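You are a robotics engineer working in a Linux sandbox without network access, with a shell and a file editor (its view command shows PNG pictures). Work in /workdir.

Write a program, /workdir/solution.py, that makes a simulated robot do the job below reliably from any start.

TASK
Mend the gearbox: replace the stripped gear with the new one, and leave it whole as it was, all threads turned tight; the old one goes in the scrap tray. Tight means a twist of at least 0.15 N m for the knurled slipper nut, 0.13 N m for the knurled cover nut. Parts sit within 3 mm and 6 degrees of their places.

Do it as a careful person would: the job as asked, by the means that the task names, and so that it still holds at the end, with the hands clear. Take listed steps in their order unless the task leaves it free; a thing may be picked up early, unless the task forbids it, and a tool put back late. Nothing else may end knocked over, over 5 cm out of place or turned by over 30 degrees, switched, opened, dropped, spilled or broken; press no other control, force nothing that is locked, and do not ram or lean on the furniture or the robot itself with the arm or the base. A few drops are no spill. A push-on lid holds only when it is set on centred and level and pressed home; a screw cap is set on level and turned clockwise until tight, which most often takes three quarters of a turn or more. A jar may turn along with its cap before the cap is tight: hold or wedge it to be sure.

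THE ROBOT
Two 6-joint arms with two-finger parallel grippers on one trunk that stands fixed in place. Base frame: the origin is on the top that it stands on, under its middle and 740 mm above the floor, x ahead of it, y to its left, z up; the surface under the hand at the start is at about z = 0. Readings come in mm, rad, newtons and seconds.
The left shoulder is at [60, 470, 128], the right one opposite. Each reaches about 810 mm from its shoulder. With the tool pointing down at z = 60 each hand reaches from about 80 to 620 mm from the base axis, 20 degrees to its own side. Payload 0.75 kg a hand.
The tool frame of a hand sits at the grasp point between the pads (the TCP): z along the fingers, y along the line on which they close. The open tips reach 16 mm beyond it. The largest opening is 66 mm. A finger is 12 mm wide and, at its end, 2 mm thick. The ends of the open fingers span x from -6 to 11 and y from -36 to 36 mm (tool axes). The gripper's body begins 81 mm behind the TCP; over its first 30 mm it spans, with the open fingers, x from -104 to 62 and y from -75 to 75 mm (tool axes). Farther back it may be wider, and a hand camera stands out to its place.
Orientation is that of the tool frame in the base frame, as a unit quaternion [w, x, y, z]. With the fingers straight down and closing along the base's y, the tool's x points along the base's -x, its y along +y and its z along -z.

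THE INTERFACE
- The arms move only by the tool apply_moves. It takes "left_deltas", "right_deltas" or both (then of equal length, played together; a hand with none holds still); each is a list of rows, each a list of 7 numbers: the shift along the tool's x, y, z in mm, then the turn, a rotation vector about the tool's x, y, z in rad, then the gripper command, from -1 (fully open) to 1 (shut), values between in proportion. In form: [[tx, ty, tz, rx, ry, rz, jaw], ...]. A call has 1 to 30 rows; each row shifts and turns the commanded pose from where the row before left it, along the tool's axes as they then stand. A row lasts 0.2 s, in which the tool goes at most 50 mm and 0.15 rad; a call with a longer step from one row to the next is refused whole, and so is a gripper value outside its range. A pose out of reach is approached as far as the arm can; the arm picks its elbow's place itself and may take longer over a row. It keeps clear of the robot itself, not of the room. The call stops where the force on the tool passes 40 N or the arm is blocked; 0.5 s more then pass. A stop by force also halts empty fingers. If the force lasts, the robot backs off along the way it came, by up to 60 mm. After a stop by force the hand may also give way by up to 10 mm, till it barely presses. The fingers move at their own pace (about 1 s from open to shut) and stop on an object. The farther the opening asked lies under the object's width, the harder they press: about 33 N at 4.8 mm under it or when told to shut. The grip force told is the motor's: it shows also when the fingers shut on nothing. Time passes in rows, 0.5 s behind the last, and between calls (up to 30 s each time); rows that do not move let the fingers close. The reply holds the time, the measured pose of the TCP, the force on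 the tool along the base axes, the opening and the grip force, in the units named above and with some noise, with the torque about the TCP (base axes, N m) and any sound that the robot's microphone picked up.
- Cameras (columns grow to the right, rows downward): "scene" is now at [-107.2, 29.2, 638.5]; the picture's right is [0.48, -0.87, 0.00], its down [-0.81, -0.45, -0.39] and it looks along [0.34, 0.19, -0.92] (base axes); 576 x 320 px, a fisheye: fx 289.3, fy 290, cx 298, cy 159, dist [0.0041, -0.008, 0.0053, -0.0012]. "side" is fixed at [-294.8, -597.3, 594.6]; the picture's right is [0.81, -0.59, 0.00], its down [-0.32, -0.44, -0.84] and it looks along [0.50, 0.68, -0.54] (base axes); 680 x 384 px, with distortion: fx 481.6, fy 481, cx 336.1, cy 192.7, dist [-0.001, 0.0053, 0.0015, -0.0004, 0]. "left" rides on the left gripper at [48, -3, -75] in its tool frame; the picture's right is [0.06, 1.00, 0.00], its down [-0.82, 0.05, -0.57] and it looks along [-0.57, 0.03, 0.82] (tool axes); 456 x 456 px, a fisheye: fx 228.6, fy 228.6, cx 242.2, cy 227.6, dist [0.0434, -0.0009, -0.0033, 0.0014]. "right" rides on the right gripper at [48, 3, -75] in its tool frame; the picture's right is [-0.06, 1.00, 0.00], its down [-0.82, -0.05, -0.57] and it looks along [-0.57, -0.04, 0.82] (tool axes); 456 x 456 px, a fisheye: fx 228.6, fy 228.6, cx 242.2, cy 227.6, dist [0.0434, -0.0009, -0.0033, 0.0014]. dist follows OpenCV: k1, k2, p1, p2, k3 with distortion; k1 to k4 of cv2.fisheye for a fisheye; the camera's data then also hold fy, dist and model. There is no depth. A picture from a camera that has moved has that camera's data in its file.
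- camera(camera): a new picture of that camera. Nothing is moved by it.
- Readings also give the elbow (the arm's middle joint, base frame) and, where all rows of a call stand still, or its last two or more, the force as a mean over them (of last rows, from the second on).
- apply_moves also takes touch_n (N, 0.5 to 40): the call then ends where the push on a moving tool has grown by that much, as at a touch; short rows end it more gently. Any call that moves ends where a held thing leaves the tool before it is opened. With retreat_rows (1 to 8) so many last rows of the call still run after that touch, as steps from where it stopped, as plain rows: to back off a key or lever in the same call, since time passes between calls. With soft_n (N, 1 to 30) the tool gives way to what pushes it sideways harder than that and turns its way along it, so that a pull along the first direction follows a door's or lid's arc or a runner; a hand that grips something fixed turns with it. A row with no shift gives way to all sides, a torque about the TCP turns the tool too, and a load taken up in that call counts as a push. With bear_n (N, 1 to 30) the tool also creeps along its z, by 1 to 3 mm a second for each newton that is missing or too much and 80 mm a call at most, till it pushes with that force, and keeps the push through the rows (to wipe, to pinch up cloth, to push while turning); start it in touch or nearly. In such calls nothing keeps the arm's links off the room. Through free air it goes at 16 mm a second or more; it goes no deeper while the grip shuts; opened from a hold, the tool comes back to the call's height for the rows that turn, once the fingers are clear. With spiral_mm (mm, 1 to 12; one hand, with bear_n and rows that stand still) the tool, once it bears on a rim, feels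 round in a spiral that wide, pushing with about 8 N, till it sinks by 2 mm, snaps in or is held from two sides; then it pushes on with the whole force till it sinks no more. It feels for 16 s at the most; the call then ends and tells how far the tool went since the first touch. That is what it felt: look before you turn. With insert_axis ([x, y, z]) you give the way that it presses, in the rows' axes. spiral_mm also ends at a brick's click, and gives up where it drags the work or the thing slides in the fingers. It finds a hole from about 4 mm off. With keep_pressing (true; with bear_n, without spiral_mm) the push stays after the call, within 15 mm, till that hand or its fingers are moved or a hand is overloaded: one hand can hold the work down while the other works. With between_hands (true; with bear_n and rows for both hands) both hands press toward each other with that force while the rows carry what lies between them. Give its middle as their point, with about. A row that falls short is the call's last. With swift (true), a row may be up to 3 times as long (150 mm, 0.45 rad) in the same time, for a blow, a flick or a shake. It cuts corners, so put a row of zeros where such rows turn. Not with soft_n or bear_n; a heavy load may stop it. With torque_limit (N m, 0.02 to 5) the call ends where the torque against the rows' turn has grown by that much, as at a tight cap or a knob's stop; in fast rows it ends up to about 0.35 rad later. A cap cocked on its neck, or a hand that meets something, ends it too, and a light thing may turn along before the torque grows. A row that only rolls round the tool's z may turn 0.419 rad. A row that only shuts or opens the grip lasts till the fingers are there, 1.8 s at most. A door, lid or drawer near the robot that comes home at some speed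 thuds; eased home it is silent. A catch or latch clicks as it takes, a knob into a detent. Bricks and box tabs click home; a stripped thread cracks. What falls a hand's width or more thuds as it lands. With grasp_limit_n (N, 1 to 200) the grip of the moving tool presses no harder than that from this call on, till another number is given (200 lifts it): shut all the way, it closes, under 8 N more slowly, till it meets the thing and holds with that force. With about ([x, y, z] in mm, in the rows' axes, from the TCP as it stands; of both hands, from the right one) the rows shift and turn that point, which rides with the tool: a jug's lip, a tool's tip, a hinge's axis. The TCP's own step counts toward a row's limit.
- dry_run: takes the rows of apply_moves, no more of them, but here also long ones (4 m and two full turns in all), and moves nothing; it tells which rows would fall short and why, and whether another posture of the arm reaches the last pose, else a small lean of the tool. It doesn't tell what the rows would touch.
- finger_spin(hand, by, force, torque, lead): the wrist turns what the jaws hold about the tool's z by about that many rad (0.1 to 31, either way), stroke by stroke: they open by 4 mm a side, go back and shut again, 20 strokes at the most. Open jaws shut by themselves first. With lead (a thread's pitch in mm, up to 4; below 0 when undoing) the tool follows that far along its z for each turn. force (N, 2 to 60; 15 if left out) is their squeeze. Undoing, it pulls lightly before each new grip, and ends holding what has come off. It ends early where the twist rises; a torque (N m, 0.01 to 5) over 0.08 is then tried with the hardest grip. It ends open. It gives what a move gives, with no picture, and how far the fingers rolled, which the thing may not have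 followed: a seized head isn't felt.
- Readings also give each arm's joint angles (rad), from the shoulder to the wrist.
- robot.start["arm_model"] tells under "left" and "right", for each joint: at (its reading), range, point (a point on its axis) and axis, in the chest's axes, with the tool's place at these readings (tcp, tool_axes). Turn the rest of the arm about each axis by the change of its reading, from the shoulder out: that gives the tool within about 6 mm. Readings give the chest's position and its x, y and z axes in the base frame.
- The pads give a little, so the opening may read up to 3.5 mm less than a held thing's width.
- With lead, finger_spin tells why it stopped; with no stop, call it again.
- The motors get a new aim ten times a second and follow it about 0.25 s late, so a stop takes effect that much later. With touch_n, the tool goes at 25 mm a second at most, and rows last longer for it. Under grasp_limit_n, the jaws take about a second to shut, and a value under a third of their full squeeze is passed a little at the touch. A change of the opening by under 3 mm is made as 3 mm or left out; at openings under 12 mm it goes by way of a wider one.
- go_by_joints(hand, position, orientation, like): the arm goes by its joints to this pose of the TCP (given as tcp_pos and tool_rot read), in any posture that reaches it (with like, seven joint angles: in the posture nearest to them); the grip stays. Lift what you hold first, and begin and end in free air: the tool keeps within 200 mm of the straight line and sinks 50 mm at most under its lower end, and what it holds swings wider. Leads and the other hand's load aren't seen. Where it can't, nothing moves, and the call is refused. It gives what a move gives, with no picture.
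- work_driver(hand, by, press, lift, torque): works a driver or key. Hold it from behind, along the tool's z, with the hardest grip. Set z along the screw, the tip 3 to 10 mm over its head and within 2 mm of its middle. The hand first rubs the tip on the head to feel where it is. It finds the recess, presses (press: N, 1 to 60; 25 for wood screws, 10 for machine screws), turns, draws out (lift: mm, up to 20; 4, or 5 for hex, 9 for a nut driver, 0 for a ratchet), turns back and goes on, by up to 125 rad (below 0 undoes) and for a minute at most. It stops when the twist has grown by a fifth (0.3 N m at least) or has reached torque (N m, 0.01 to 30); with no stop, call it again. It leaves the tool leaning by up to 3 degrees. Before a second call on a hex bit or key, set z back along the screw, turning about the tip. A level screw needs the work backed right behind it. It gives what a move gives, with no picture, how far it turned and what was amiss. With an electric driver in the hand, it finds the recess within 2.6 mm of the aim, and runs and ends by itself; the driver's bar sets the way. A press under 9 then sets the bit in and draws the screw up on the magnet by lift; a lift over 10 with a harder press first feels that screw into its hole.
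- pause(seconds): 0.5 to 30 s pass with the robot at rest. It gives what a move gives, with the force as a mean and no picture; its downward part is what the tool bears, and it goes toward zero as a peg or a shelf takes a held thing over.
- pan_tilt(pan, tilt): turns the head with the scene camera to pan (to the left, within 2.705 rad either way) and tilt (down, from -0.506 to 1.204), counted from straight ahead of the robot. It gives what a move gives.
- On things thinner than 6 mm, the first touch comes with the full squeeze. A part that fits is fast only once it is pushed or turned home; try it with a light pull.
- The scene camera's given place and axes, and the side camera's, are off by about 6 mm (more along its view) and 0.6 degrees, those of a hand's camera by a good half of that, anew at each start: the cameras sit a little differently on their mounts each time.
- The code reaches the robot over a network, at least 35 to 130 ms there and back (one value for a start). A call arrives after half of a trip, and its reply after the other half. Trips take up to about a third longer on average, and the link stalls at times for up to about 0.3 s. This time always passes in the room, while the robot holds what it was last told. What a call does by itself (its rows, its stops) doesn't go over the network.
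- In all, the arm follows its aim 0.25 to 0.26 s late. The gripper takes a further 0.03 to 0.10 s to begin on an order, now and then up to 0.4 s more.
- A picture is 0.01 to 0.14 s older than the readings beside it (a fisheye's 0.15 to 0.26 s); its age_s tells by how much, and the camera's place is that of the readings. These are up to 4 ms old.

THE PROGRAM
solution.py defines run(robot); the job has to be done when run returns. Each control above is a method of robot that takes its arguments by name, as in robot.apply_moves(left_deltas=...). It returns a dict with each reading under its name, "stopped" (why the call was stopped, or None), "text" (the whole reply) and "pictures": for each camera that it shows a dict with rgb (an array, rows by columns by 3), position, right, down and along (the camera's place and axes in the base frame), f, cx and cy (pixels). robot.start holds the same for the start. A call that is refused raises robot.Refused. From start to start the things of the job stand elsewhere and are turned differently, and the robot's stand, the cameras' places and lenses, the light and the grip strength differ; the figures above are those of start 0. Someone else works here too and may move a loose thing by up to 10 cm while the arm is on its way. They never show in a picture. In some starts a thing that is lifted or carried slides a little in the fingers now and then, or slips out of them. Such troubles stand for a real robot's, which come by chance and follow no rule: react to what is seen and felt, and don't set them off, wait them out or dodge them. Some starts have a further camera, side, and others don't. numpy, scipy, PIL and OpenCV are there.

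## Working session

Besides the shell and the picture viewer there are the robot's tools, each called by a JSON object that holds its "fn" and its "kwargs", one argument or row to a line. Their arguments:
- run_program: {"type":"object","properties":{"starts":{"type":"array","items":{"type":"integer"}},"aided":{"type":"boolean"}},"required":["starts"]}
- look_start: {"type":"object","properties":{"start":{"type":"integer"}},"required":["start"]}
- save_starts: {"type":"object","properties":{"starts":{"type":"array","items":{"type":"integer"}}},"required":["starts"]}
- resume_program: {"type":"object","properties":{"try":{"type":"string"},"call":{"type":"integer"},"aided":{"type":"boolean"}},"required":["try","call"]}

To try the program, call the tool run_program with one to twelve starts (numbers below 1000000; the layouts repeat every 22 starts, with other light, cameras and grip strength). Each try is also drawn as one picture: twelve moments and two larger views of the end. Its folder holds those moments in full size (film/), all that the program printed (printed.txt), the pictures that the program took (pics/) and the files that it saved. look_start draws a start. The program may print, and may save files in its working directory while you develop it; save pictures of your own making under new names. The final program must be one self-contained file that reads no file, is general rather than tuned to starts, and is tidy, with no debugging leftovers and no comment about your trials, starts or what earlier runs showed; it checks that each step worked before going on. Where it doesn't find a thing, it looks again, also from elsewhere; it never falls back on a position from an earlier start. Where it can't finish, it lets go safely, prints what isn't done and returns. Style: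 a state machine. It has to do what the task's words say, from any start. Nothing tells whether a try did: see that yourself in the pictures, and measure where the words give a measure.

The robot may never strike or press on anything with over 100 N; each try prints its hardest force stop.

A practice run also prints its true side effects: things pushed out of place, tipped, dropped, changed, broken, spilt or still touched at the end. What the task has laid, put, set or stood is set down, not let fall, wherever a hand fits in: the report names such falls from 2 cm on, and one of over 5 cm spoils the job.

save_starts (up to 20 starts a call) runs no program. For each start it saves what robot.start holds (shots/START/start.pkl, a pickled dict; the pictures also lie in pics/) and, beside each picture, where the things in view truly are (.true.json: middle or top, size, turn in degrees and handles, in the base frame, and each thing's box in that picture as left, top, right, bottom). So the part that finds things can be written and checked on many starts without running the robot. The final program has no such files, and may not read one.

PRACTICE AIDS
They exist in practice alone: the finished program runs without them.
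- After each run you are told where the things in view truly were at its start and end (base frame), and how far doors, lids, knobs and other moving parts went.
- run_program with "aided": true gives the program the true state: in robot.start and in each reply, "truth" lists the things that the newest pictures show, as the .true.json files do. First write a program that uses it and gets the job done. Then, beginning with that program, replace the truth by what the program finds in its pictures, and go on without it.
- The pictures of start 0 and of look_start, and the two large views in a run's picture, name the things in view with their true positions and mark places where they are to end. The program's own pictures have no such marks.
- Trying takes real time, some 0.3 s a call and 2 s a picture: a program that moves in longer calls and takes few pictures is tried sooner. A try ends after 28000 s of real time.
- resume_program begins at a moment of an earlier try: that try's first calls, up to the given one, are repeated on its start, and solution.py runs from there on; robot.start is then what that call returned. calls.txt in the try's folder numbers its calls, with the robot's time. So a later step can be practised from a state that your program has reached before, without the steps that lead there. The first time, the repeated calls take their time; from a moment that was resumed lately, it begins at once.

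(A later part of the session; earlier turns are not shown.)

View /tmp/scenes0.png

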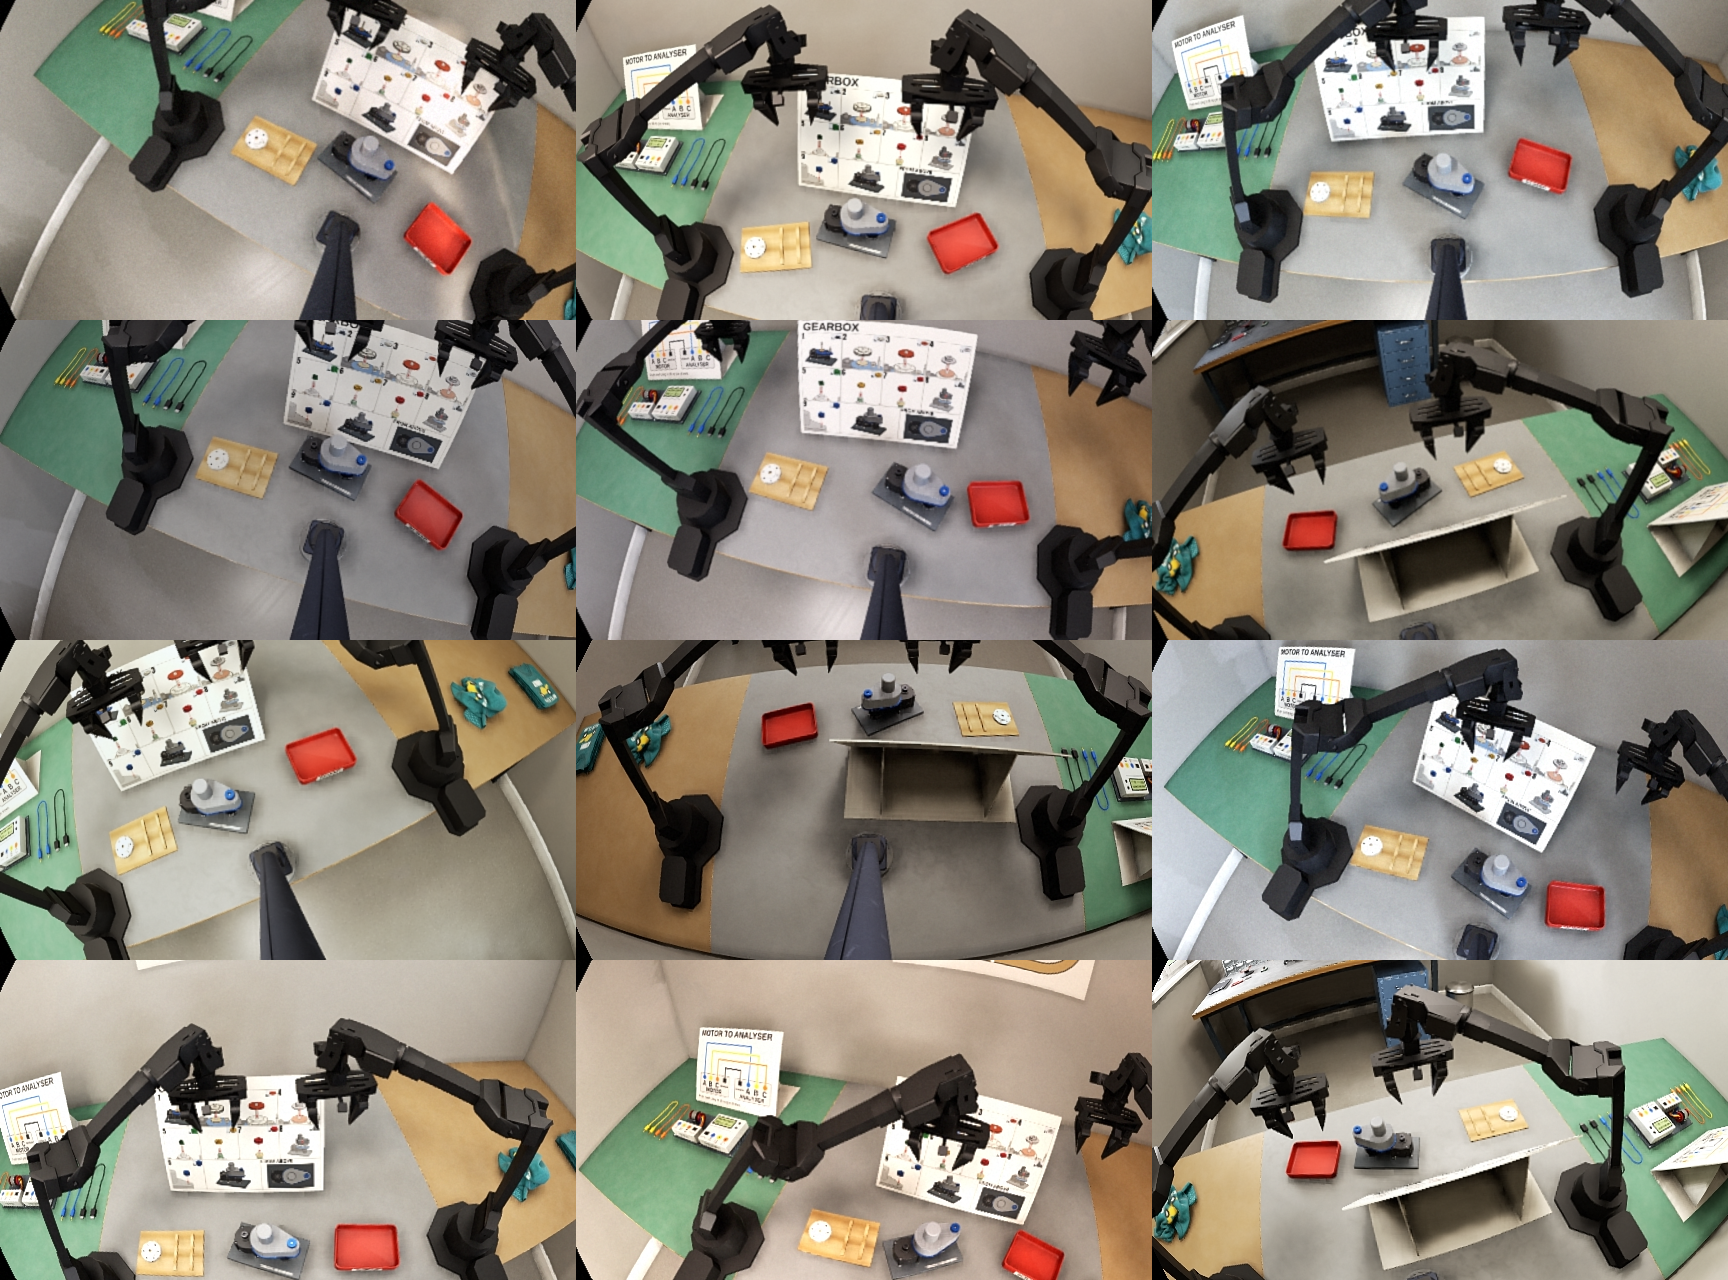

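View /tmp/scenes1.png

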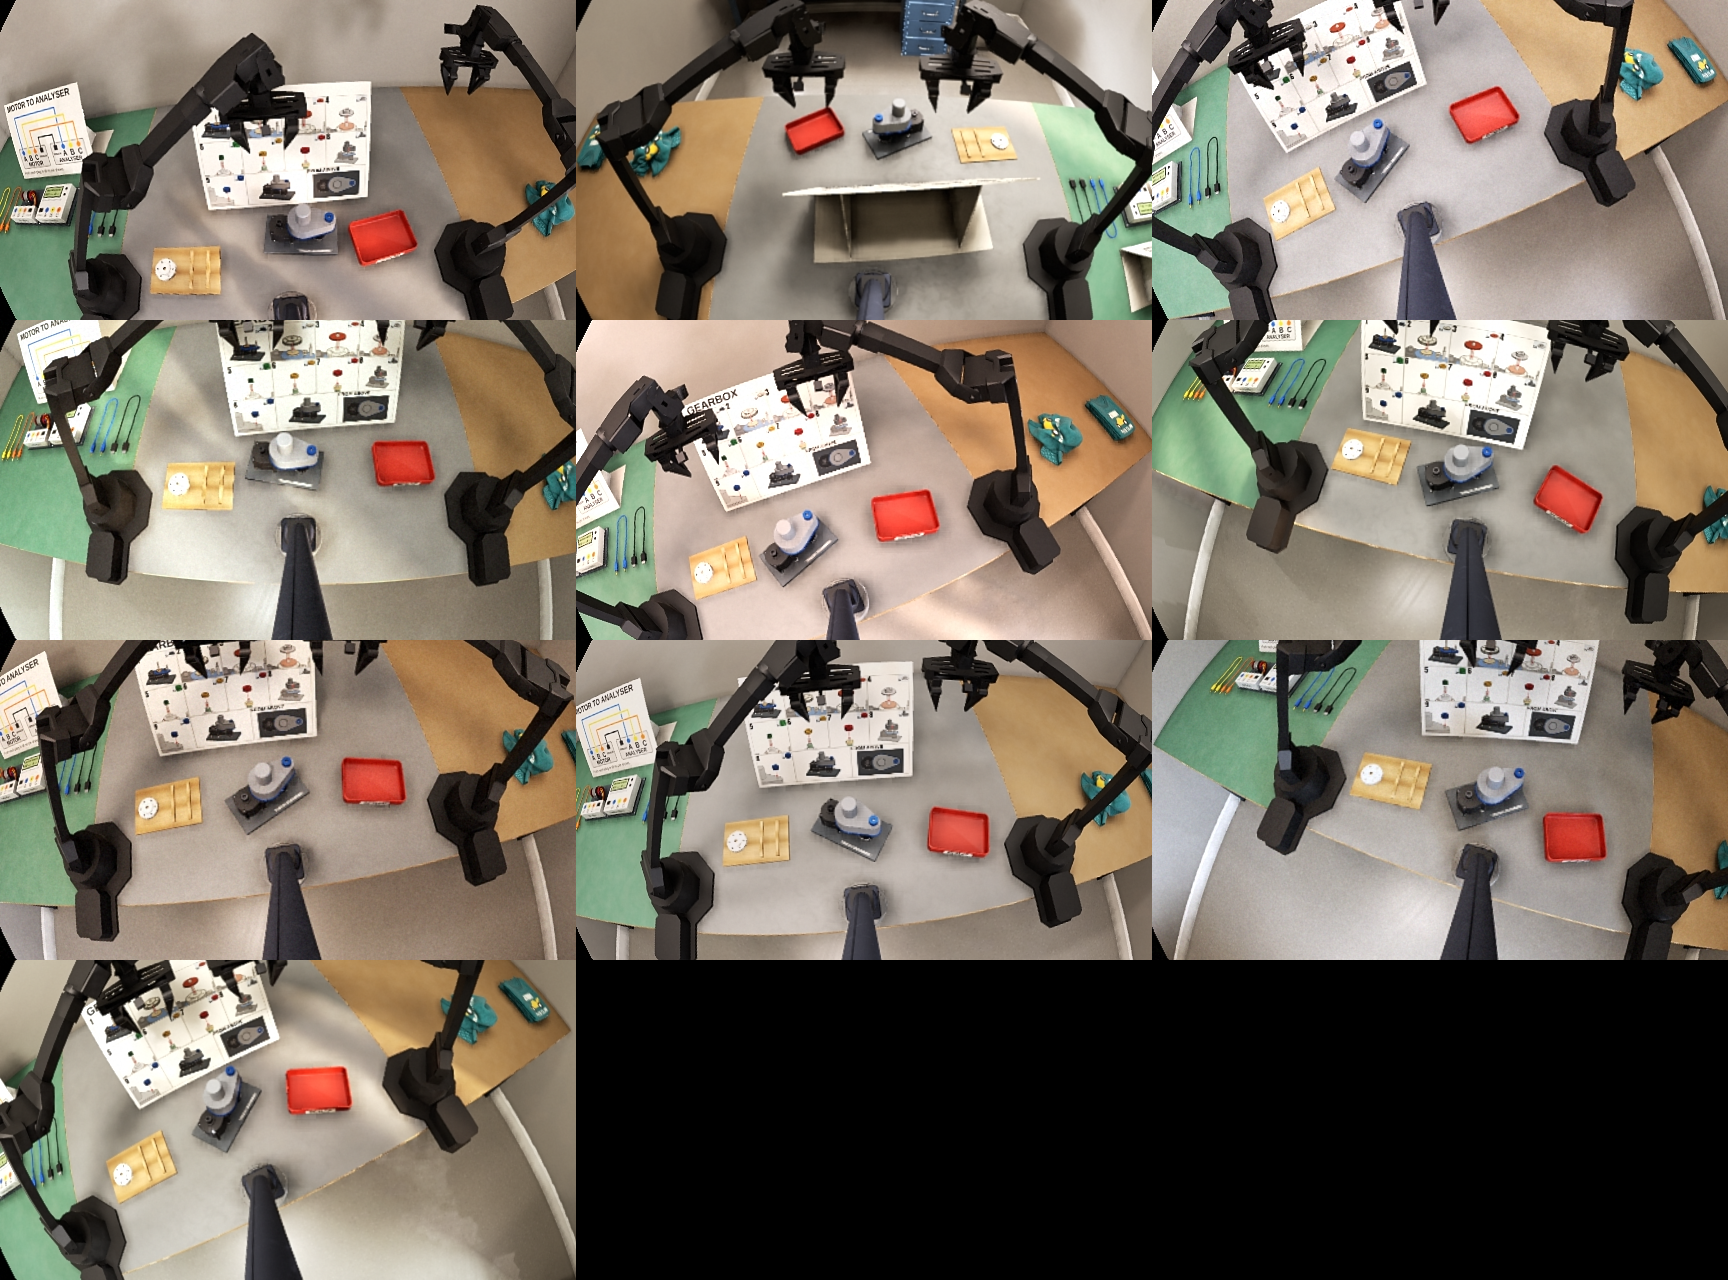

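```bash
cd /workdir; mkdir -p dev; cat > dev/cam.py <<'E'
import numpy as np, cv2, pickle, json
def camR(p): 
    R=np.array([p['right'],p['down'],p['along']],float).T
    u,_,v=np.linalg.svd(R); return u@v
def project(p,P):
    X=(np.asarray(P,float)-np.asarray(p['position']))@camR(p)
    return proj_cam(p,X)
def proj_cam(p,X):
    k=p['dist']
    if p['model']=='fisheye':
        r=np.hypot(X[...,0],X[...,1])+1e-12; th=np.arctan2(r,X[...,2])
        td=th*(1+k[0]*th**2+k[1]*th**4+k[2]*th**6+k[3]*th**8)
        return np.stack([p['f']*td*X[...,0]/r+p['cx'],p['fy']*td*X[...,1]/r+p['cy']],-1)
    x=X[...,0]/X[...,2];y=X[...,1]/X[...,2];r2=x*x+y*y
    d=1+k[0]*r2+k[1]*r2*r2+k[4]*r2**3
    return np.stack([p['f']*(x*d+2*k[2]*x*y+k[3]*(r2+2*x*x))+p['cx'],p['fy']*(y*d+k[2]*(r2+2*y*y)+2*k[3]*x*y)+p['cy']],-1)
def rectify(p,o,u,v,W,H,s):
    a,b=np.meshgrid((np.arange(W)-W/2)*s,(np.arange(H)-H/2)*s)
    P=np.asarray(o,float)+a[...,None]*np.asarray(u,float)+b[...,None]*np.asarray(v,float)
    m=project(p,P).astype(np.float32)
    return cv2.remap(p['rgb'],m[...,0],m[...,1],cv2.INTER_CUBIC)
def save(fn,im): cv2.imwrite(fn,im[...,::-1])
E
python3 -c "
from PIL import Image
W=Image.new('RGB',(456*4,456*3))
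k=0
for s in [1,2,3,10,15,17]:
  for c in ['right','left']:
    W.paste(Image.open(f'shots/{s}/pics/000_{c}.png').rotate(180),((k%4)*456,(k//4)*456)); k+=1
W.save('/tmp/h.png')
"
```

```text
(no output)
```

View /tmp/h.png

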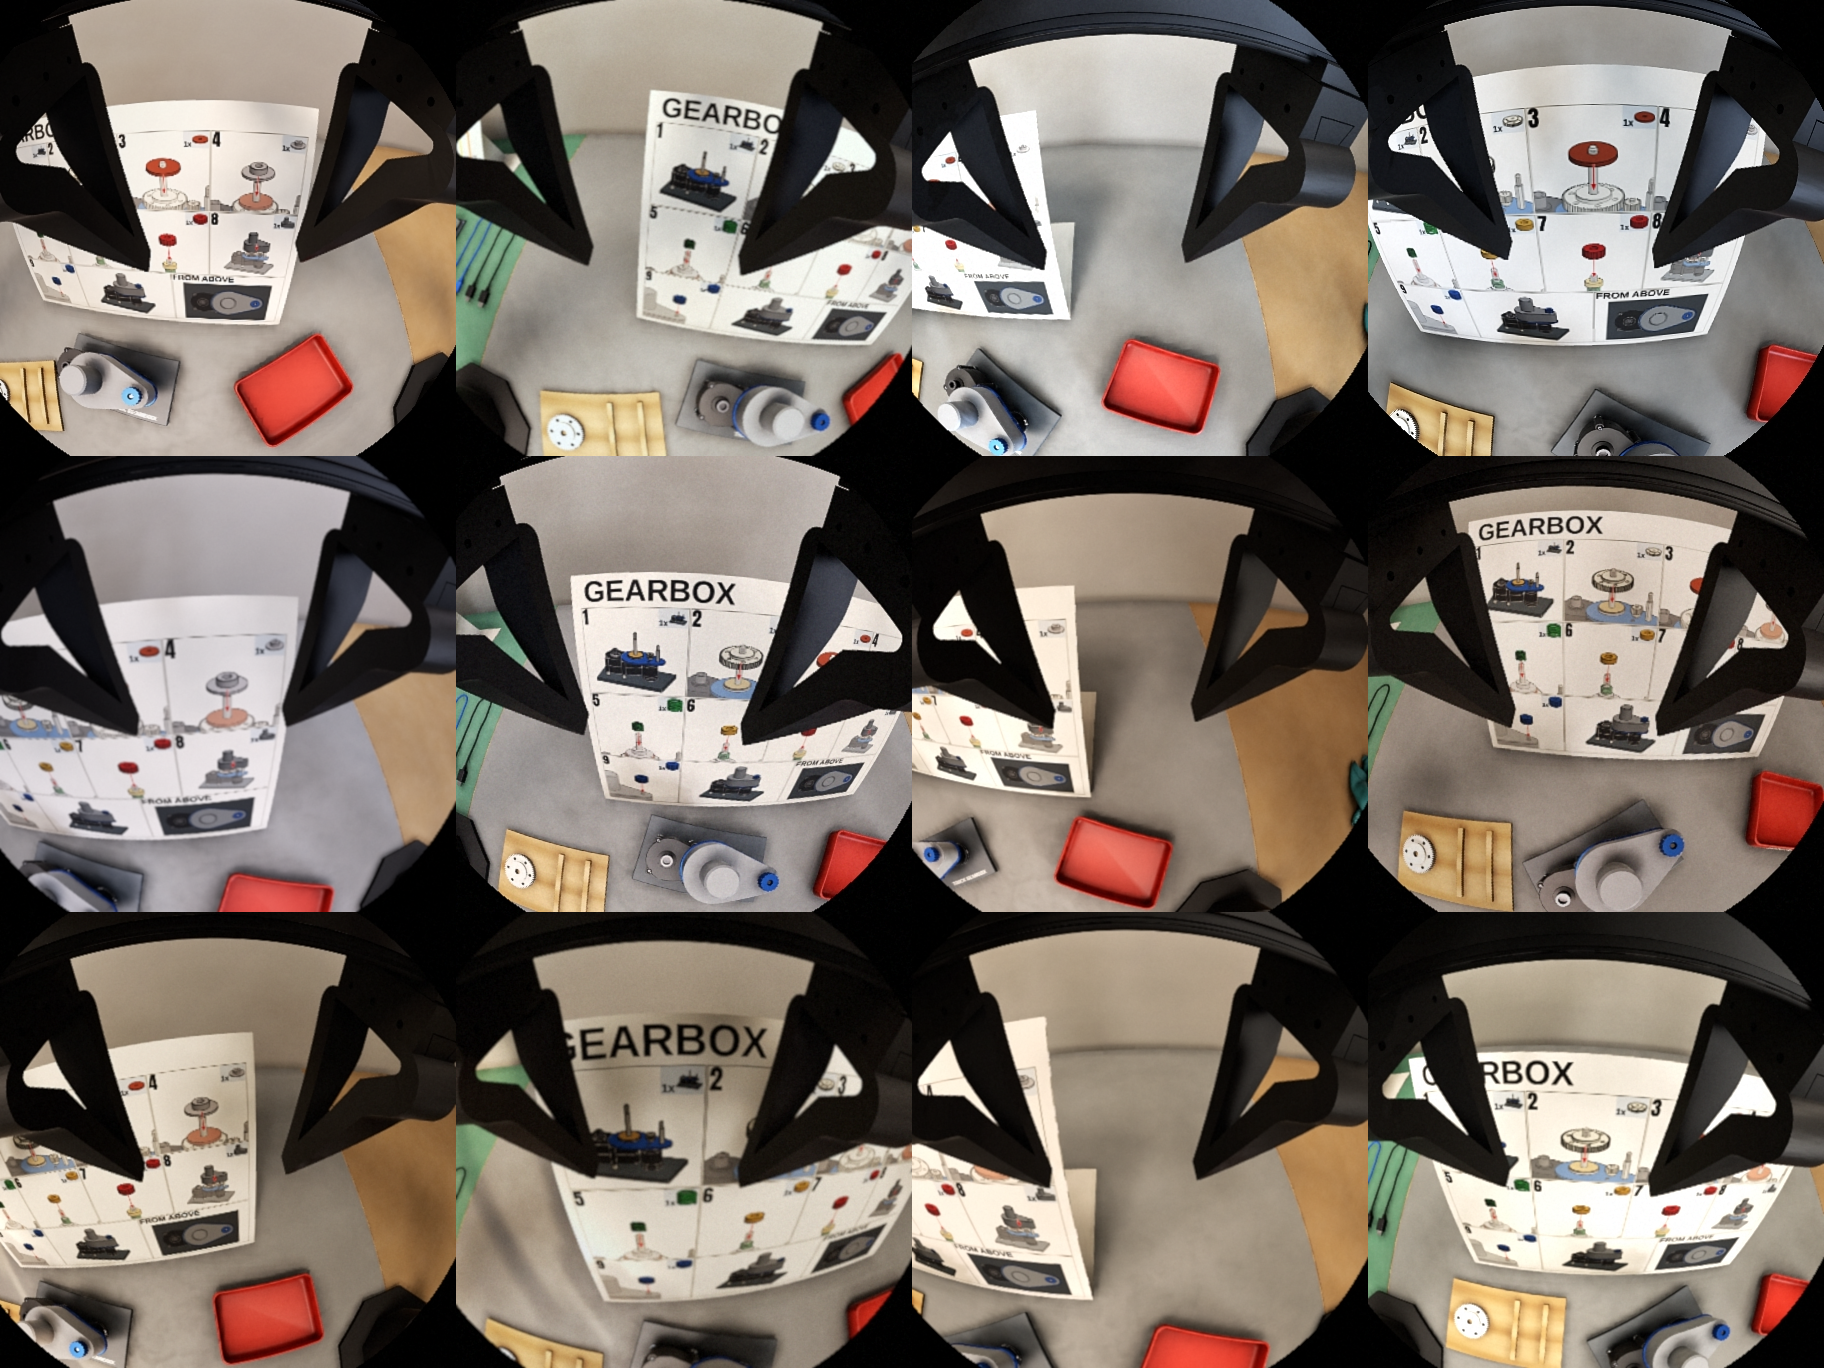

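```bash
cd /workdir; cat > solution.py <<'E'
import numpy as np, pickle, time, os
from scipy.spatial.transform import Rotation as Ro
LOG=[]
def pose(r,h):
    q=r[h+'_tool_rot']; return np.array(r[h+'_tcp_pos'],float),Ro.from_quat([q[1],q[2],q[3],q[0]]).as_matrix()
def down(yaw): return Ro.from_euler('z',yaw).as_matrix()@np.diag([-1.,1,-1])
def run(robot):
    print(os.getcwd(), os.listdir('.'), [a for a in dir(robot) if not a.startswith('_')])
    st={'r':robot.start}
    def call(n,**k):
        t=time.time(); r=getattr(robot,n)(**k)
        print(n,round(time.time()-t,2),r.get('time'),r.get('stopped'),list(r.get('pictures',{})))
        LOG.append((n,k,r))
        if 'left_tcp_pos' in r: st['r']=r
        return r
    def go(h,p,R,jaw=-1):
        p0,R0=pose(st['r'],h)
        d=np.array(p)-p0; rv=Ro.from_matrix(R0.T@R).as_rotvec()
        n=int(max(1,np.ceil(np.linalg.norm(d)/25),np.ceil(np.linalg.norm(rv)/0.12)))
        rows=[];Rc=R0
        for i in range(n):
            rows.append(list(Rc.T@d/n)+list(rv/n)+[jaw]); Rc=Rc@Ro.from_rotvec(rv/n).as_matrix()
        r=call('apply_moves',**{h+'_deltas':[[float(x) for x in w] for w in rows]})
        p1,R1=pose(r,h); print('  err',np.round(p1-p,1),np.round(np.degrees(Ro.from_matrix(R1@R.T).as_rotvec()),2),r[h+'_force'])
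        return r
    print(robot.start.get('truth'))
    r=go('right',[170,-134,260],down(0)); print(r['text']); print(r.keys())
    r=call('camera',camera='right'); print(r['text']); print(r.keys())
    go('left',[150,250,240],down(0))
    go('left',[115,265,100],down(0)); call('camera',camera='left')
    go('left',[115,275,50],down(0)); call('camera',camera='left')
    go('right',[170,0,220],down(0));call('camera',camera='right')
    for i in range(3): go('right',[170,0,220],down(0))
    go('right',[163,-32,160],down(0));call('camera',camera='right')
    go('right',[163,-32,160],down(1.0));call('camera',camera='right')
    go('right',[163,-32,160],down(-1.0));call('camera',camera='right')
    go('right',[163,-32,200],down(0),jaw=0);call('camera',camera='right')
    go('right',[163,-32,200],down(0),jaw=1);call('pause',seconds=1);call('camera',camera='right')
    go('right',[163,-32,200],down(0),jaw=-1)
    Rt=Ro.from_euler('y',-0.7).as_matrix()@down(0)
    for p in ([300,-100,200],[310,0,200],[260,0,150]):
        go('right',p,Rt);call('camera',camera='right')
    call('pan_tilt',pan=0,tilt=1.1); call('camera',camera='scene')
    pickle.dump(LOG,open('log.pkl','wb'))
E
```

```text
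(no output)
```

{"fn": "run_program", "kwargs": {
  "starts": [0],
  "aided": true
}}

```text
start 0: the program ran to its end; ended at 32 s after 32 calls; force stops 0; side effects: none; picture: runs/003_start0/film.png
truly, at the start (base frame, mm): gearbox case middle [175.0, 26.0, 65.0], turned -102.0 degrees; new gear middle [114.0, 275.0, 12.0], turned -89.0 degrees; clutch cover middle [170.0, 5.0, 102.0], turned -102.0 degrees; knurled cover nut middle [163.0, -32.0, 105.0], turned -102.0 degrees; scrap tray top [100.0, -227.0, 4.0], turned -106.0 degrees; leaflet middle [379.0, 0.0, 133.0], turned -91.0 degrees; ribbed board middle [115.0, 227.0, 7.0], turned -89.0 degrees; scrap tray middle [100.0, -227.0, 14.0], turned -106.0 degrees; sensor plug middle [234.0, 485.0, 6.0], turned 90.0 degrees; sensor lead middle [338.0, 506.0, 3.0]
truly, at the end (base frame, mm): gearbox case middle [175.0, 26.0, 65.0], turned -102.0 degrees; new gear middle [114.0, 275.0, 12.0], turned -89.0 degrees; clutch cover middle [170.0, 5.0, 102.0], turned -102.0 degrees; knurled cover nut middle [163.0, -32.0, 105.0], turned -102.0 degrees; scrap tray top [100.0, -227.0, 4.0], turned -106.0 degrees; ribbed board middle [115.0, 227.0, 7.0], turned -89.0 degrees; leaflet middle [379.0, 0.0, 133.0], turned -91.0 degrees; sensor plug middle [234.0, 485.0, 6.0], turned 90.0 degrees; sensor plug middle [234.0, 527.0, 6.0], turned 90.0 degrees; blue phase plug middle [232.0, 571.0, 6.0], turned 90.0 degrees; sensor lead middle [338.0, 506.0, 3.0]; scrap tray middle [100.0, -227.0, 14.0], turned -106.0 degrees; blue phase plug middle [232.0, 613.0, 6.0], turned 90.0 degrees; blue phase lead middle [338.0, 593.0, 3.0]
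0.0, 0.0], [0.0, 1.0, 0.0], [0.0, 0.0, 1.0]]
head pan, tilt: [0.506, 1.171]
dict_keys(['stopped', 'text', 'time', 'left_tcp_pos', 'left_tool_rot', 'left_force', 'left_torque', 'left_finger_gap', 'left_finger_force', 'left_joint angles', 'left_elbow', 'right_tcp_pos', 'right_tool_rot', 'right_force', 'right_torque', 'right_finger_gap', 'right_finger_force', 'right_joint angles', 'right_elbow', "right joints allow a turn about the tool's z of", 'chest position', 'chest axes', 'head pan, tilt', 'truth', 'pictures'])
camera 1.33 None None ['right']
taken
dict_keys(['stopped', 'text', 'taken', 'truth', 'pictures'])
apply_moves 2.15 4.4 None []
  err [ 1.  -3.1  0.1] [-0.34 -0.23 -0.11] [3.4, -5.5, 3.5]
apply_moves 1.62 6.2 None []
  err [1.1 1.7 2.5] [-0.69 -0.34  0.11] [0.6, -1.0, 4.1]
camera 1.68 None None ['left']
apply_moves 1.22 7.4 None []
  err [-1.   0.1  1.7] [ 0.34 -0.34  0.11] [1.3, -1.6, 3.7]
camera 1.03 None None ['left']
apply_moves 1.58 9.2 None []
  err [ -1.6 -11.9   6.4] [ 0.11 -0.34 -0.11] [-1.9, -5.4, -2.1]
camera 1.09 None None ['right']
apply_moves 0.72 10.0 None []
  err [-1.1 -9.   4.7] [ 0.34 -0.23 -0.23] [-2.8, -11.9, -6.0]
apply_moves 1.17 10.8 None []
  err [ 0.6 -1.   0.9] [ 0.23 -0.23 -0.11] [-1.4, -11.8, -5.3]
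apply_moves 1.2 11.6 None []
  err [-0.5  0.7 -1.1] [-0.34  0.11  0.11] [-2.9, -10.6, -4.5]
apply_moves 1.86 12.8 None []
  err [-0.4  3.3 -7.7] [-1.03  0.46  0.11] [2.5, 12.3, 2.2]
camera 1.11 None None ['right']
apply_moves 2.55 15.2 None []
  err [-0.4 -1.7  0.2] [ 0.11 -0.2  -0.32] [3.7, 14.0, 2.0]
camera 1.16 None None ['right']
apply_moves 3.92 19.2 None []
  err [ 0.1 -2.3  2.4] [ 0.4  -0.22  0.68] [-0.8, -2.2, -2.8]
camera 1.7 None None ['right']
apply_moves 2.65 21.6 None []
  err [ 1.  -0.6  2.8] [ 0.34  0.23 -0.34] [-1.3, -6.6, -4.9]
camera 1.16 None None ['right']
apply_moves 1.06 23.0 None []
  err [0.7 0.4 3.5] [ 0.34 -0.23 -0.23] [-2.1, -9.9, -5.5]
pause 1.44 24.5 None []
camera 1.85 None None ['right']
apply_moves 1.3 25.9 None []
  err [-0.6  0.9  2.9] [ 0.46 -0.23  0.11] [-0.2, 0.7, 2.4]
apply_moves 2.38 28.0 None []
  err [ -1.8   1.7 -10.5] [-1.23  0.95  0.04] [3.1, 8.9, 0.2]
camera 1.2 None None ['right']
apply_moves 1.63 29.5 None []
  err [ 0.7 -3.4  9.4] [ 0.7  -0.5  -0.23] [-1.8, -9.6, -2.4]
camera 1.97 None None ['right']
apply_moves 1.21 30.6 None []
  err [39.  -1.4 44.7] [ 0.8  -0.24 -0.19] [0.9, 4.2, 3.5]
camera 1.24 None None ['right']
pan_tilt 1.44 32.0 None []
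camera 1.45 None None ['scene']
```

```bash
cd /workdir; ls -R runs/003_start0; head -c 6000 runs/003_start0/printed.txt; cat runs/003_start0/calls.txt | cut -c1-200
```

```text
runs/003_start0:
calls.txt
film
film.png
log.pkl
pics
printed.txt
solution.py

runs/003_start0/film:
00_0s.png
01_6s.png
02_6s.png
03_12s.png
04_19s.png
05_19s.png
06_25s.png
07_25s.png
08_30s.png
09_32s.png
10_32s.png
11_32s.png

runs/003_start0/pics:
000_left.json
000_left.png
000_right.json
000_right.png
000_scene.json
000_scene.png
000_side.json
000_side.png
002_right.json
002_right.png
006_left.json
006_left.png
008_left.json
008_left.png
010_right.json
010_right.png
016_right.json
016_right.png
018_right.json
018_right.png
021_right.json
021_right.png
023_right.json
023_right.png
027_right.json
027_right.png
030_right.json
030_right.png
033_right.json
033_right.png
035_right.json
035_right.png
037_scene.json
037_scene.png
/workdir/runs/003_start0 ['.link', 'solution.py', 'printed.txt', 'pics'] ['Refused', 'start']
[{'name': 'gearbox case', 'centre': [175.0, 26.0, 65.0], 'size': [174.0, 100.0, 131.0], 'yaw': -102.0, 'tilt': 0, 'foot_top_z': [0.0, 131.0]}, {'name': 'new gear', 'centre': [114.0, 275.0, 12.0], 'size': [56.0, 56.0, 12.0], 'yaw': -89.0, 'tilt': 0, 'foot_top_z': [6.0, 18.0]}, {'name': 'clutch cover', 'centre': [170.0, 5.0, 102.0], 'size': [105.0, 67.0, 72.0], 'yaw': -102.0, 'tilt': 0, 'foot_top_z': [66.0, 138.0]}, {'name': 'knurled cover nut', 'centre': [163.0, -32.0, 105.0], 'size': [20.0, 20.0, 13.0], 'yaw': -102.0, 'tilt': 0, 'foot_top_z': [99.0, 112.0]}, {'name': 'scrap tray', 'top': [100.0, -227.0, 4.0], 'size': [144.0, 104.0], 'yaw': -106.0}, {'name': 'leaflet', 'centre': [379.0, 0.0, 133.0], 'size': [420.0, 193.0, 265.0], 'yaw': -91.0, 'tilt': 0, 'foot_top_z': [0.0, 265.0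]}, {'name': 'ribbed board', 'centre': [115.0, 227.0, 7.0], 'size': [180.0, 120.0, 14.0], 'yaw': -89.0, 'tilt': 0, 'foot_top_z': [0.0, 14.0]}, {'name': 'scrap tray', 'centre': [100.0, -227.0, 14.0], 'size': [150.0, 110.0, 28.0], 'yaw': -106.0, 'tilt': 0, 'foot_top_z': [0.0, 28.0]}, {'name': 'sensor plug', 'centre': [234.0, 485.0, 6.0], 'size': [17.0, 12.0, 43.0], 'yaw': 90.0, 'tilt': 90, 'foot_top_z': [0.0, 12.0]}, {'name': 'sensor lead', 'centre': [338.0, 506.0, 3.0], 'corners': [[255.0, 527.0, 6.0], [255.0, 485.0, 6.0], [411.0, 493.0, 2.0], [407.0, 522.0, 2.0]], 'top_z': 6.0}]
apply_moves 2.03 2.0 None []
  err [ 1.9  1.7 -1.8] [-0.57  0.    0.  ] [3.5, 8.1, 5.0]
time: 2.0
left_tcp_pos: [323.5, 140.1, 242.0]
left_tool_rot: [-0.006, 0.003, 1.0, 0.007]
left_force: [-0.1, 0.5, -1.2]
left_torque: [-0.08, -0.14, 0.0]
left_finger_gap: 66.0
left_finger_force: 0.1
left_joint angles: [0.897, 0.236, 0.0, 1.215, 0.002, 1.709, 0.892]
left_elbow: [139.8, 370.0, 406.1]
right_tcp_pos: [171.9, -132.3, 258.2]
right_tool_rot: [0.0, 0.0, 1.0, -0.005]
right_force: [3.5, 8.1, 5.0]
right_torque: [-0.17, 0.12, 0.0]
right_finger_gap: 66.0
right_finger_force: 0.0
right_joint angles: [1.253, -0.002, 0.0, 1.473, -0.003, 1.681, 1.251]
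right_elbow: [78.8, -414.2, 428.1]
right joints allow a turn about the tool's z of: [1.745, -4.189]
chest position: [0.0, 0.0, 127.9]
chest axes: [[1.0, 0.0, 0.0], [0.0, 1.0, 0.0], [0.0, 0.0, 1.0]]
head pan, tilt: [0.506, 1.171]
dict_keys(['stopped', 'text', 'time', 'left_tcp_pos', 'left_tool_rot', 'left_force', 'left_torque', 'left_finger_gap', 'left_finger_force', 'left_joint angles', 'left_elbow', 'right_tcp_pos', 'right_tool_rot', 'right_force', 'right_torque', 'right_finger_gap', 'right_finger_force', 'right_joint angles', 'right_elbow', "right joints allow a turn about the tool's z of", 'chest position', 'chest axes', 'head pan, tilt', 'truth', 'pictures'])
camera 1.33 None None ['right']
taken
dict_keys(['stopped', 'text', 'taken', 'truth', 'pictures'])
apply_moves 2.15 4.4 None []
  err [ 1.  -3.1  0.1] [-0.34 -0.23 -0.11] [3.4, -5.5, 3.5]
apply_moves 1.62 6.2 None []
  err [1.1 1.7 2.5] [-0.69 -0.34  0.11] [0.6, -1.0, 4.1]
camera 1.68 None None ['left']
apply_moves 1.22 7.4 None []
  err [-1.   0.1  1.7] [ 0.34 -0.34  0.11] [1.3, -1.6, 3.7]
camera 1.03 None None ['left']
apply_moves 1.58 9.2 None []
  err [ -1.6 -11.9   6.4] [ 0.11 -0.34 -0.11] [-1.9, -5.4, -2.1]
camera 1.09 None None ['right']
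apply_moves 0.72 10.0 None []
  err [-1.1 -9.   4.7] [ 0.34 -0.23 -0.23] [-2.8, -11.9, -6.0]
apply_moves 1.17 10.8 None []
  err [ 0.6 -1.   0.9] [ 0.23 -0.23 -0.11] [-1.4, -11.8, -5.3]
apply_moves 1.2 11.6 None []
  err [-0.5  0.7 -1.1] [-0.34  0.11  0.11] [-2.9, -10.6, -4.5]
apply_moves 1.86 12.8 None []
  err [-0.4  3.3 -7.7] [-1.03  0.46  0.11] [2.5, 12.3, 2.2]
camera 1.11 None None ['right']
apply_moves 2.55 15.2 None []
  err [-0.4 -1.7  0.2] [ 0.11 -0.2  -0.32] [3.7, 14.0, 2.0]
camera 1.16 None None ['right']
apply_moves 3.92 19.2 None []
  err [ 0.1 -2.3  2.4] [ 0.4  -0.22  0.68] [-0.8, -2.2, -2.8]
camera 1.7 None None ['right']
apply_moves 2.65 21.6 None []
  err [ 1.  -0.6  2.8] [ 0.34  0.23 -0.34] [-1.3, -6.6, -4.9]
camera 1.16 None None ['right']
apply_moves 1.06 23.0 None []
  err [0.7 0.4 3.5] [ 0.34 -0.23 -0.23] [-2.1, -9.9, -5.5]
pause 1.44 24.5 None []
camera 1.85 None None ['right']
apply_moves 1.3 25.9 None []
  err [-0.6  0.9  2.9] [ 0.46 -0.23  0.11] [-0.2, 0.7, 2.4]
apply_moves 2.38 28.0 None []
  err [ -1.8   1.7 -10.5] [-1.23  0.95  0.04] [3.1, 8.9, 0.2]
camera 1.2 None None ['right']
apply_moves 1.63 29.5 None []
  err [ 0.7 -3.4  9.4] [ 0.7  -0.5  -0.23] [-1.8, -9.6, -2.4]
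camera 1.97 None None ['right']
apply_moves 1.21 30.6 None []
  err [39.  -1.4 44.7] [ 0.8  -0.24 -0.19] [0.9, 4.2, 3.5]
camera 1.24 None None ['right']
pan_tilt 1.44 32.0 None []
camera 1.45 None None ['scene']
1 2.0 s apply_moves
2 2.0 s camera
3 4.4 s apply_moves
4 6.2 s apply_moves
5 6.2 s camera
6 7.4 s apply_moves
7 7.4 s camera
8 9.2 s apply_moves
9 9.2 s camera
10 10.0 s apply_moves
11 10.8 s apply_moves
12 11.6 s apply_moves
13 12.8 s apply_moves
14 12.8 s camera
15 15.2 s apply_moves
16 15.2 s camera
17 19.2 s apply_moves
18 19.3 s camera
19 21.6 s apply_moves
20 21.7 s camera
21 23.0 s apply_moves
22 24.5 s pause
23 24.6 s camera
24 25.9 s apply_moves
25 28.0 s apply_moves
26 28.1 s camera
27 29.5 s apply_moves
28 29.6 s camera
29 30.6 s apply_moves
30 30.6 s camera
31 32.0 s pan_tilt
32 32.1 s camera
```

View /workdir/runs/003_start0/film.png

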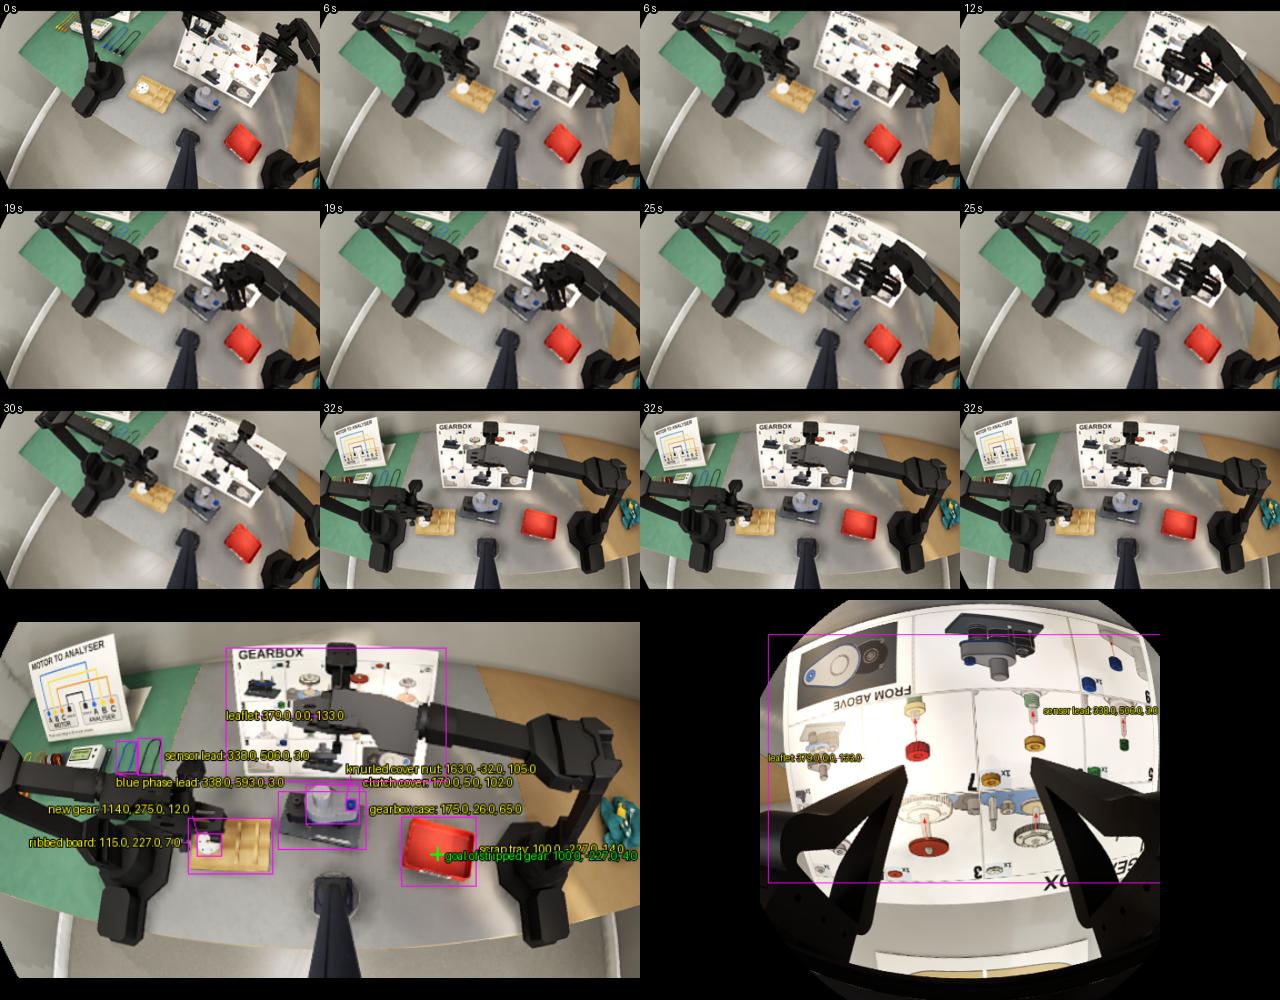

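```bash
cd /workdir; cat > dev/sheet.py <<'E'
import sys,glob
from PIL import Image, ImageDraw
def sheet(files,out,cols=4,scale=1,crop=None):
    ims=[Image.open(f).convert('RGB') for f in files]
    if crop: ims=[i.crop(crop) for i in ims]
    ims=[i.resize((int(i.width*scale),int(i.height*scale)),Image.LANCZOS) for i in ims]
    w=max(i.width for i in ims);h=max(i.height for i in ims)
    W=Image.new('RGB',(w*min(cols,len(ims)),h*((len(ims)+cols-1)//cols)))
    for k,(i,f) in enumerate(zip(ims,files)):
        W.paste(i,((k%cols)*w,(k//cols)*h)); ImageDraw.Draw(W).text(((k%cols)*w+3,(k//cols)*h+3),f.split('/')[-1][:-4],fill=(255,255,0))
    W.save(out)
if __name__=='__main__':
    import argparse
    a=argparse.ArgumentParser();a.add_argument('f',nargs='+');a.add_argument('-c',type=int,default=4);a.add_argument('-s',type=float,default=1);a.add_argument('-k',default=None);a.add_argument('-o',default='/tmp/s.png')
    a=a.parse_args(); sheet(a.f,a.o,a.c,a.s,tuple(map(int,a.k.split(','))) if a.k else None)
E
cd runs/003_start0/pics; python3 /workdir/dev/sheet.py 006_left.png 008_left.png 010_right.png 016_right.png 018_right.png 021_right.png 023_right.png 027_right.png 035_right.png -c 3 -s 1.4
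```

```text
(no output)
```

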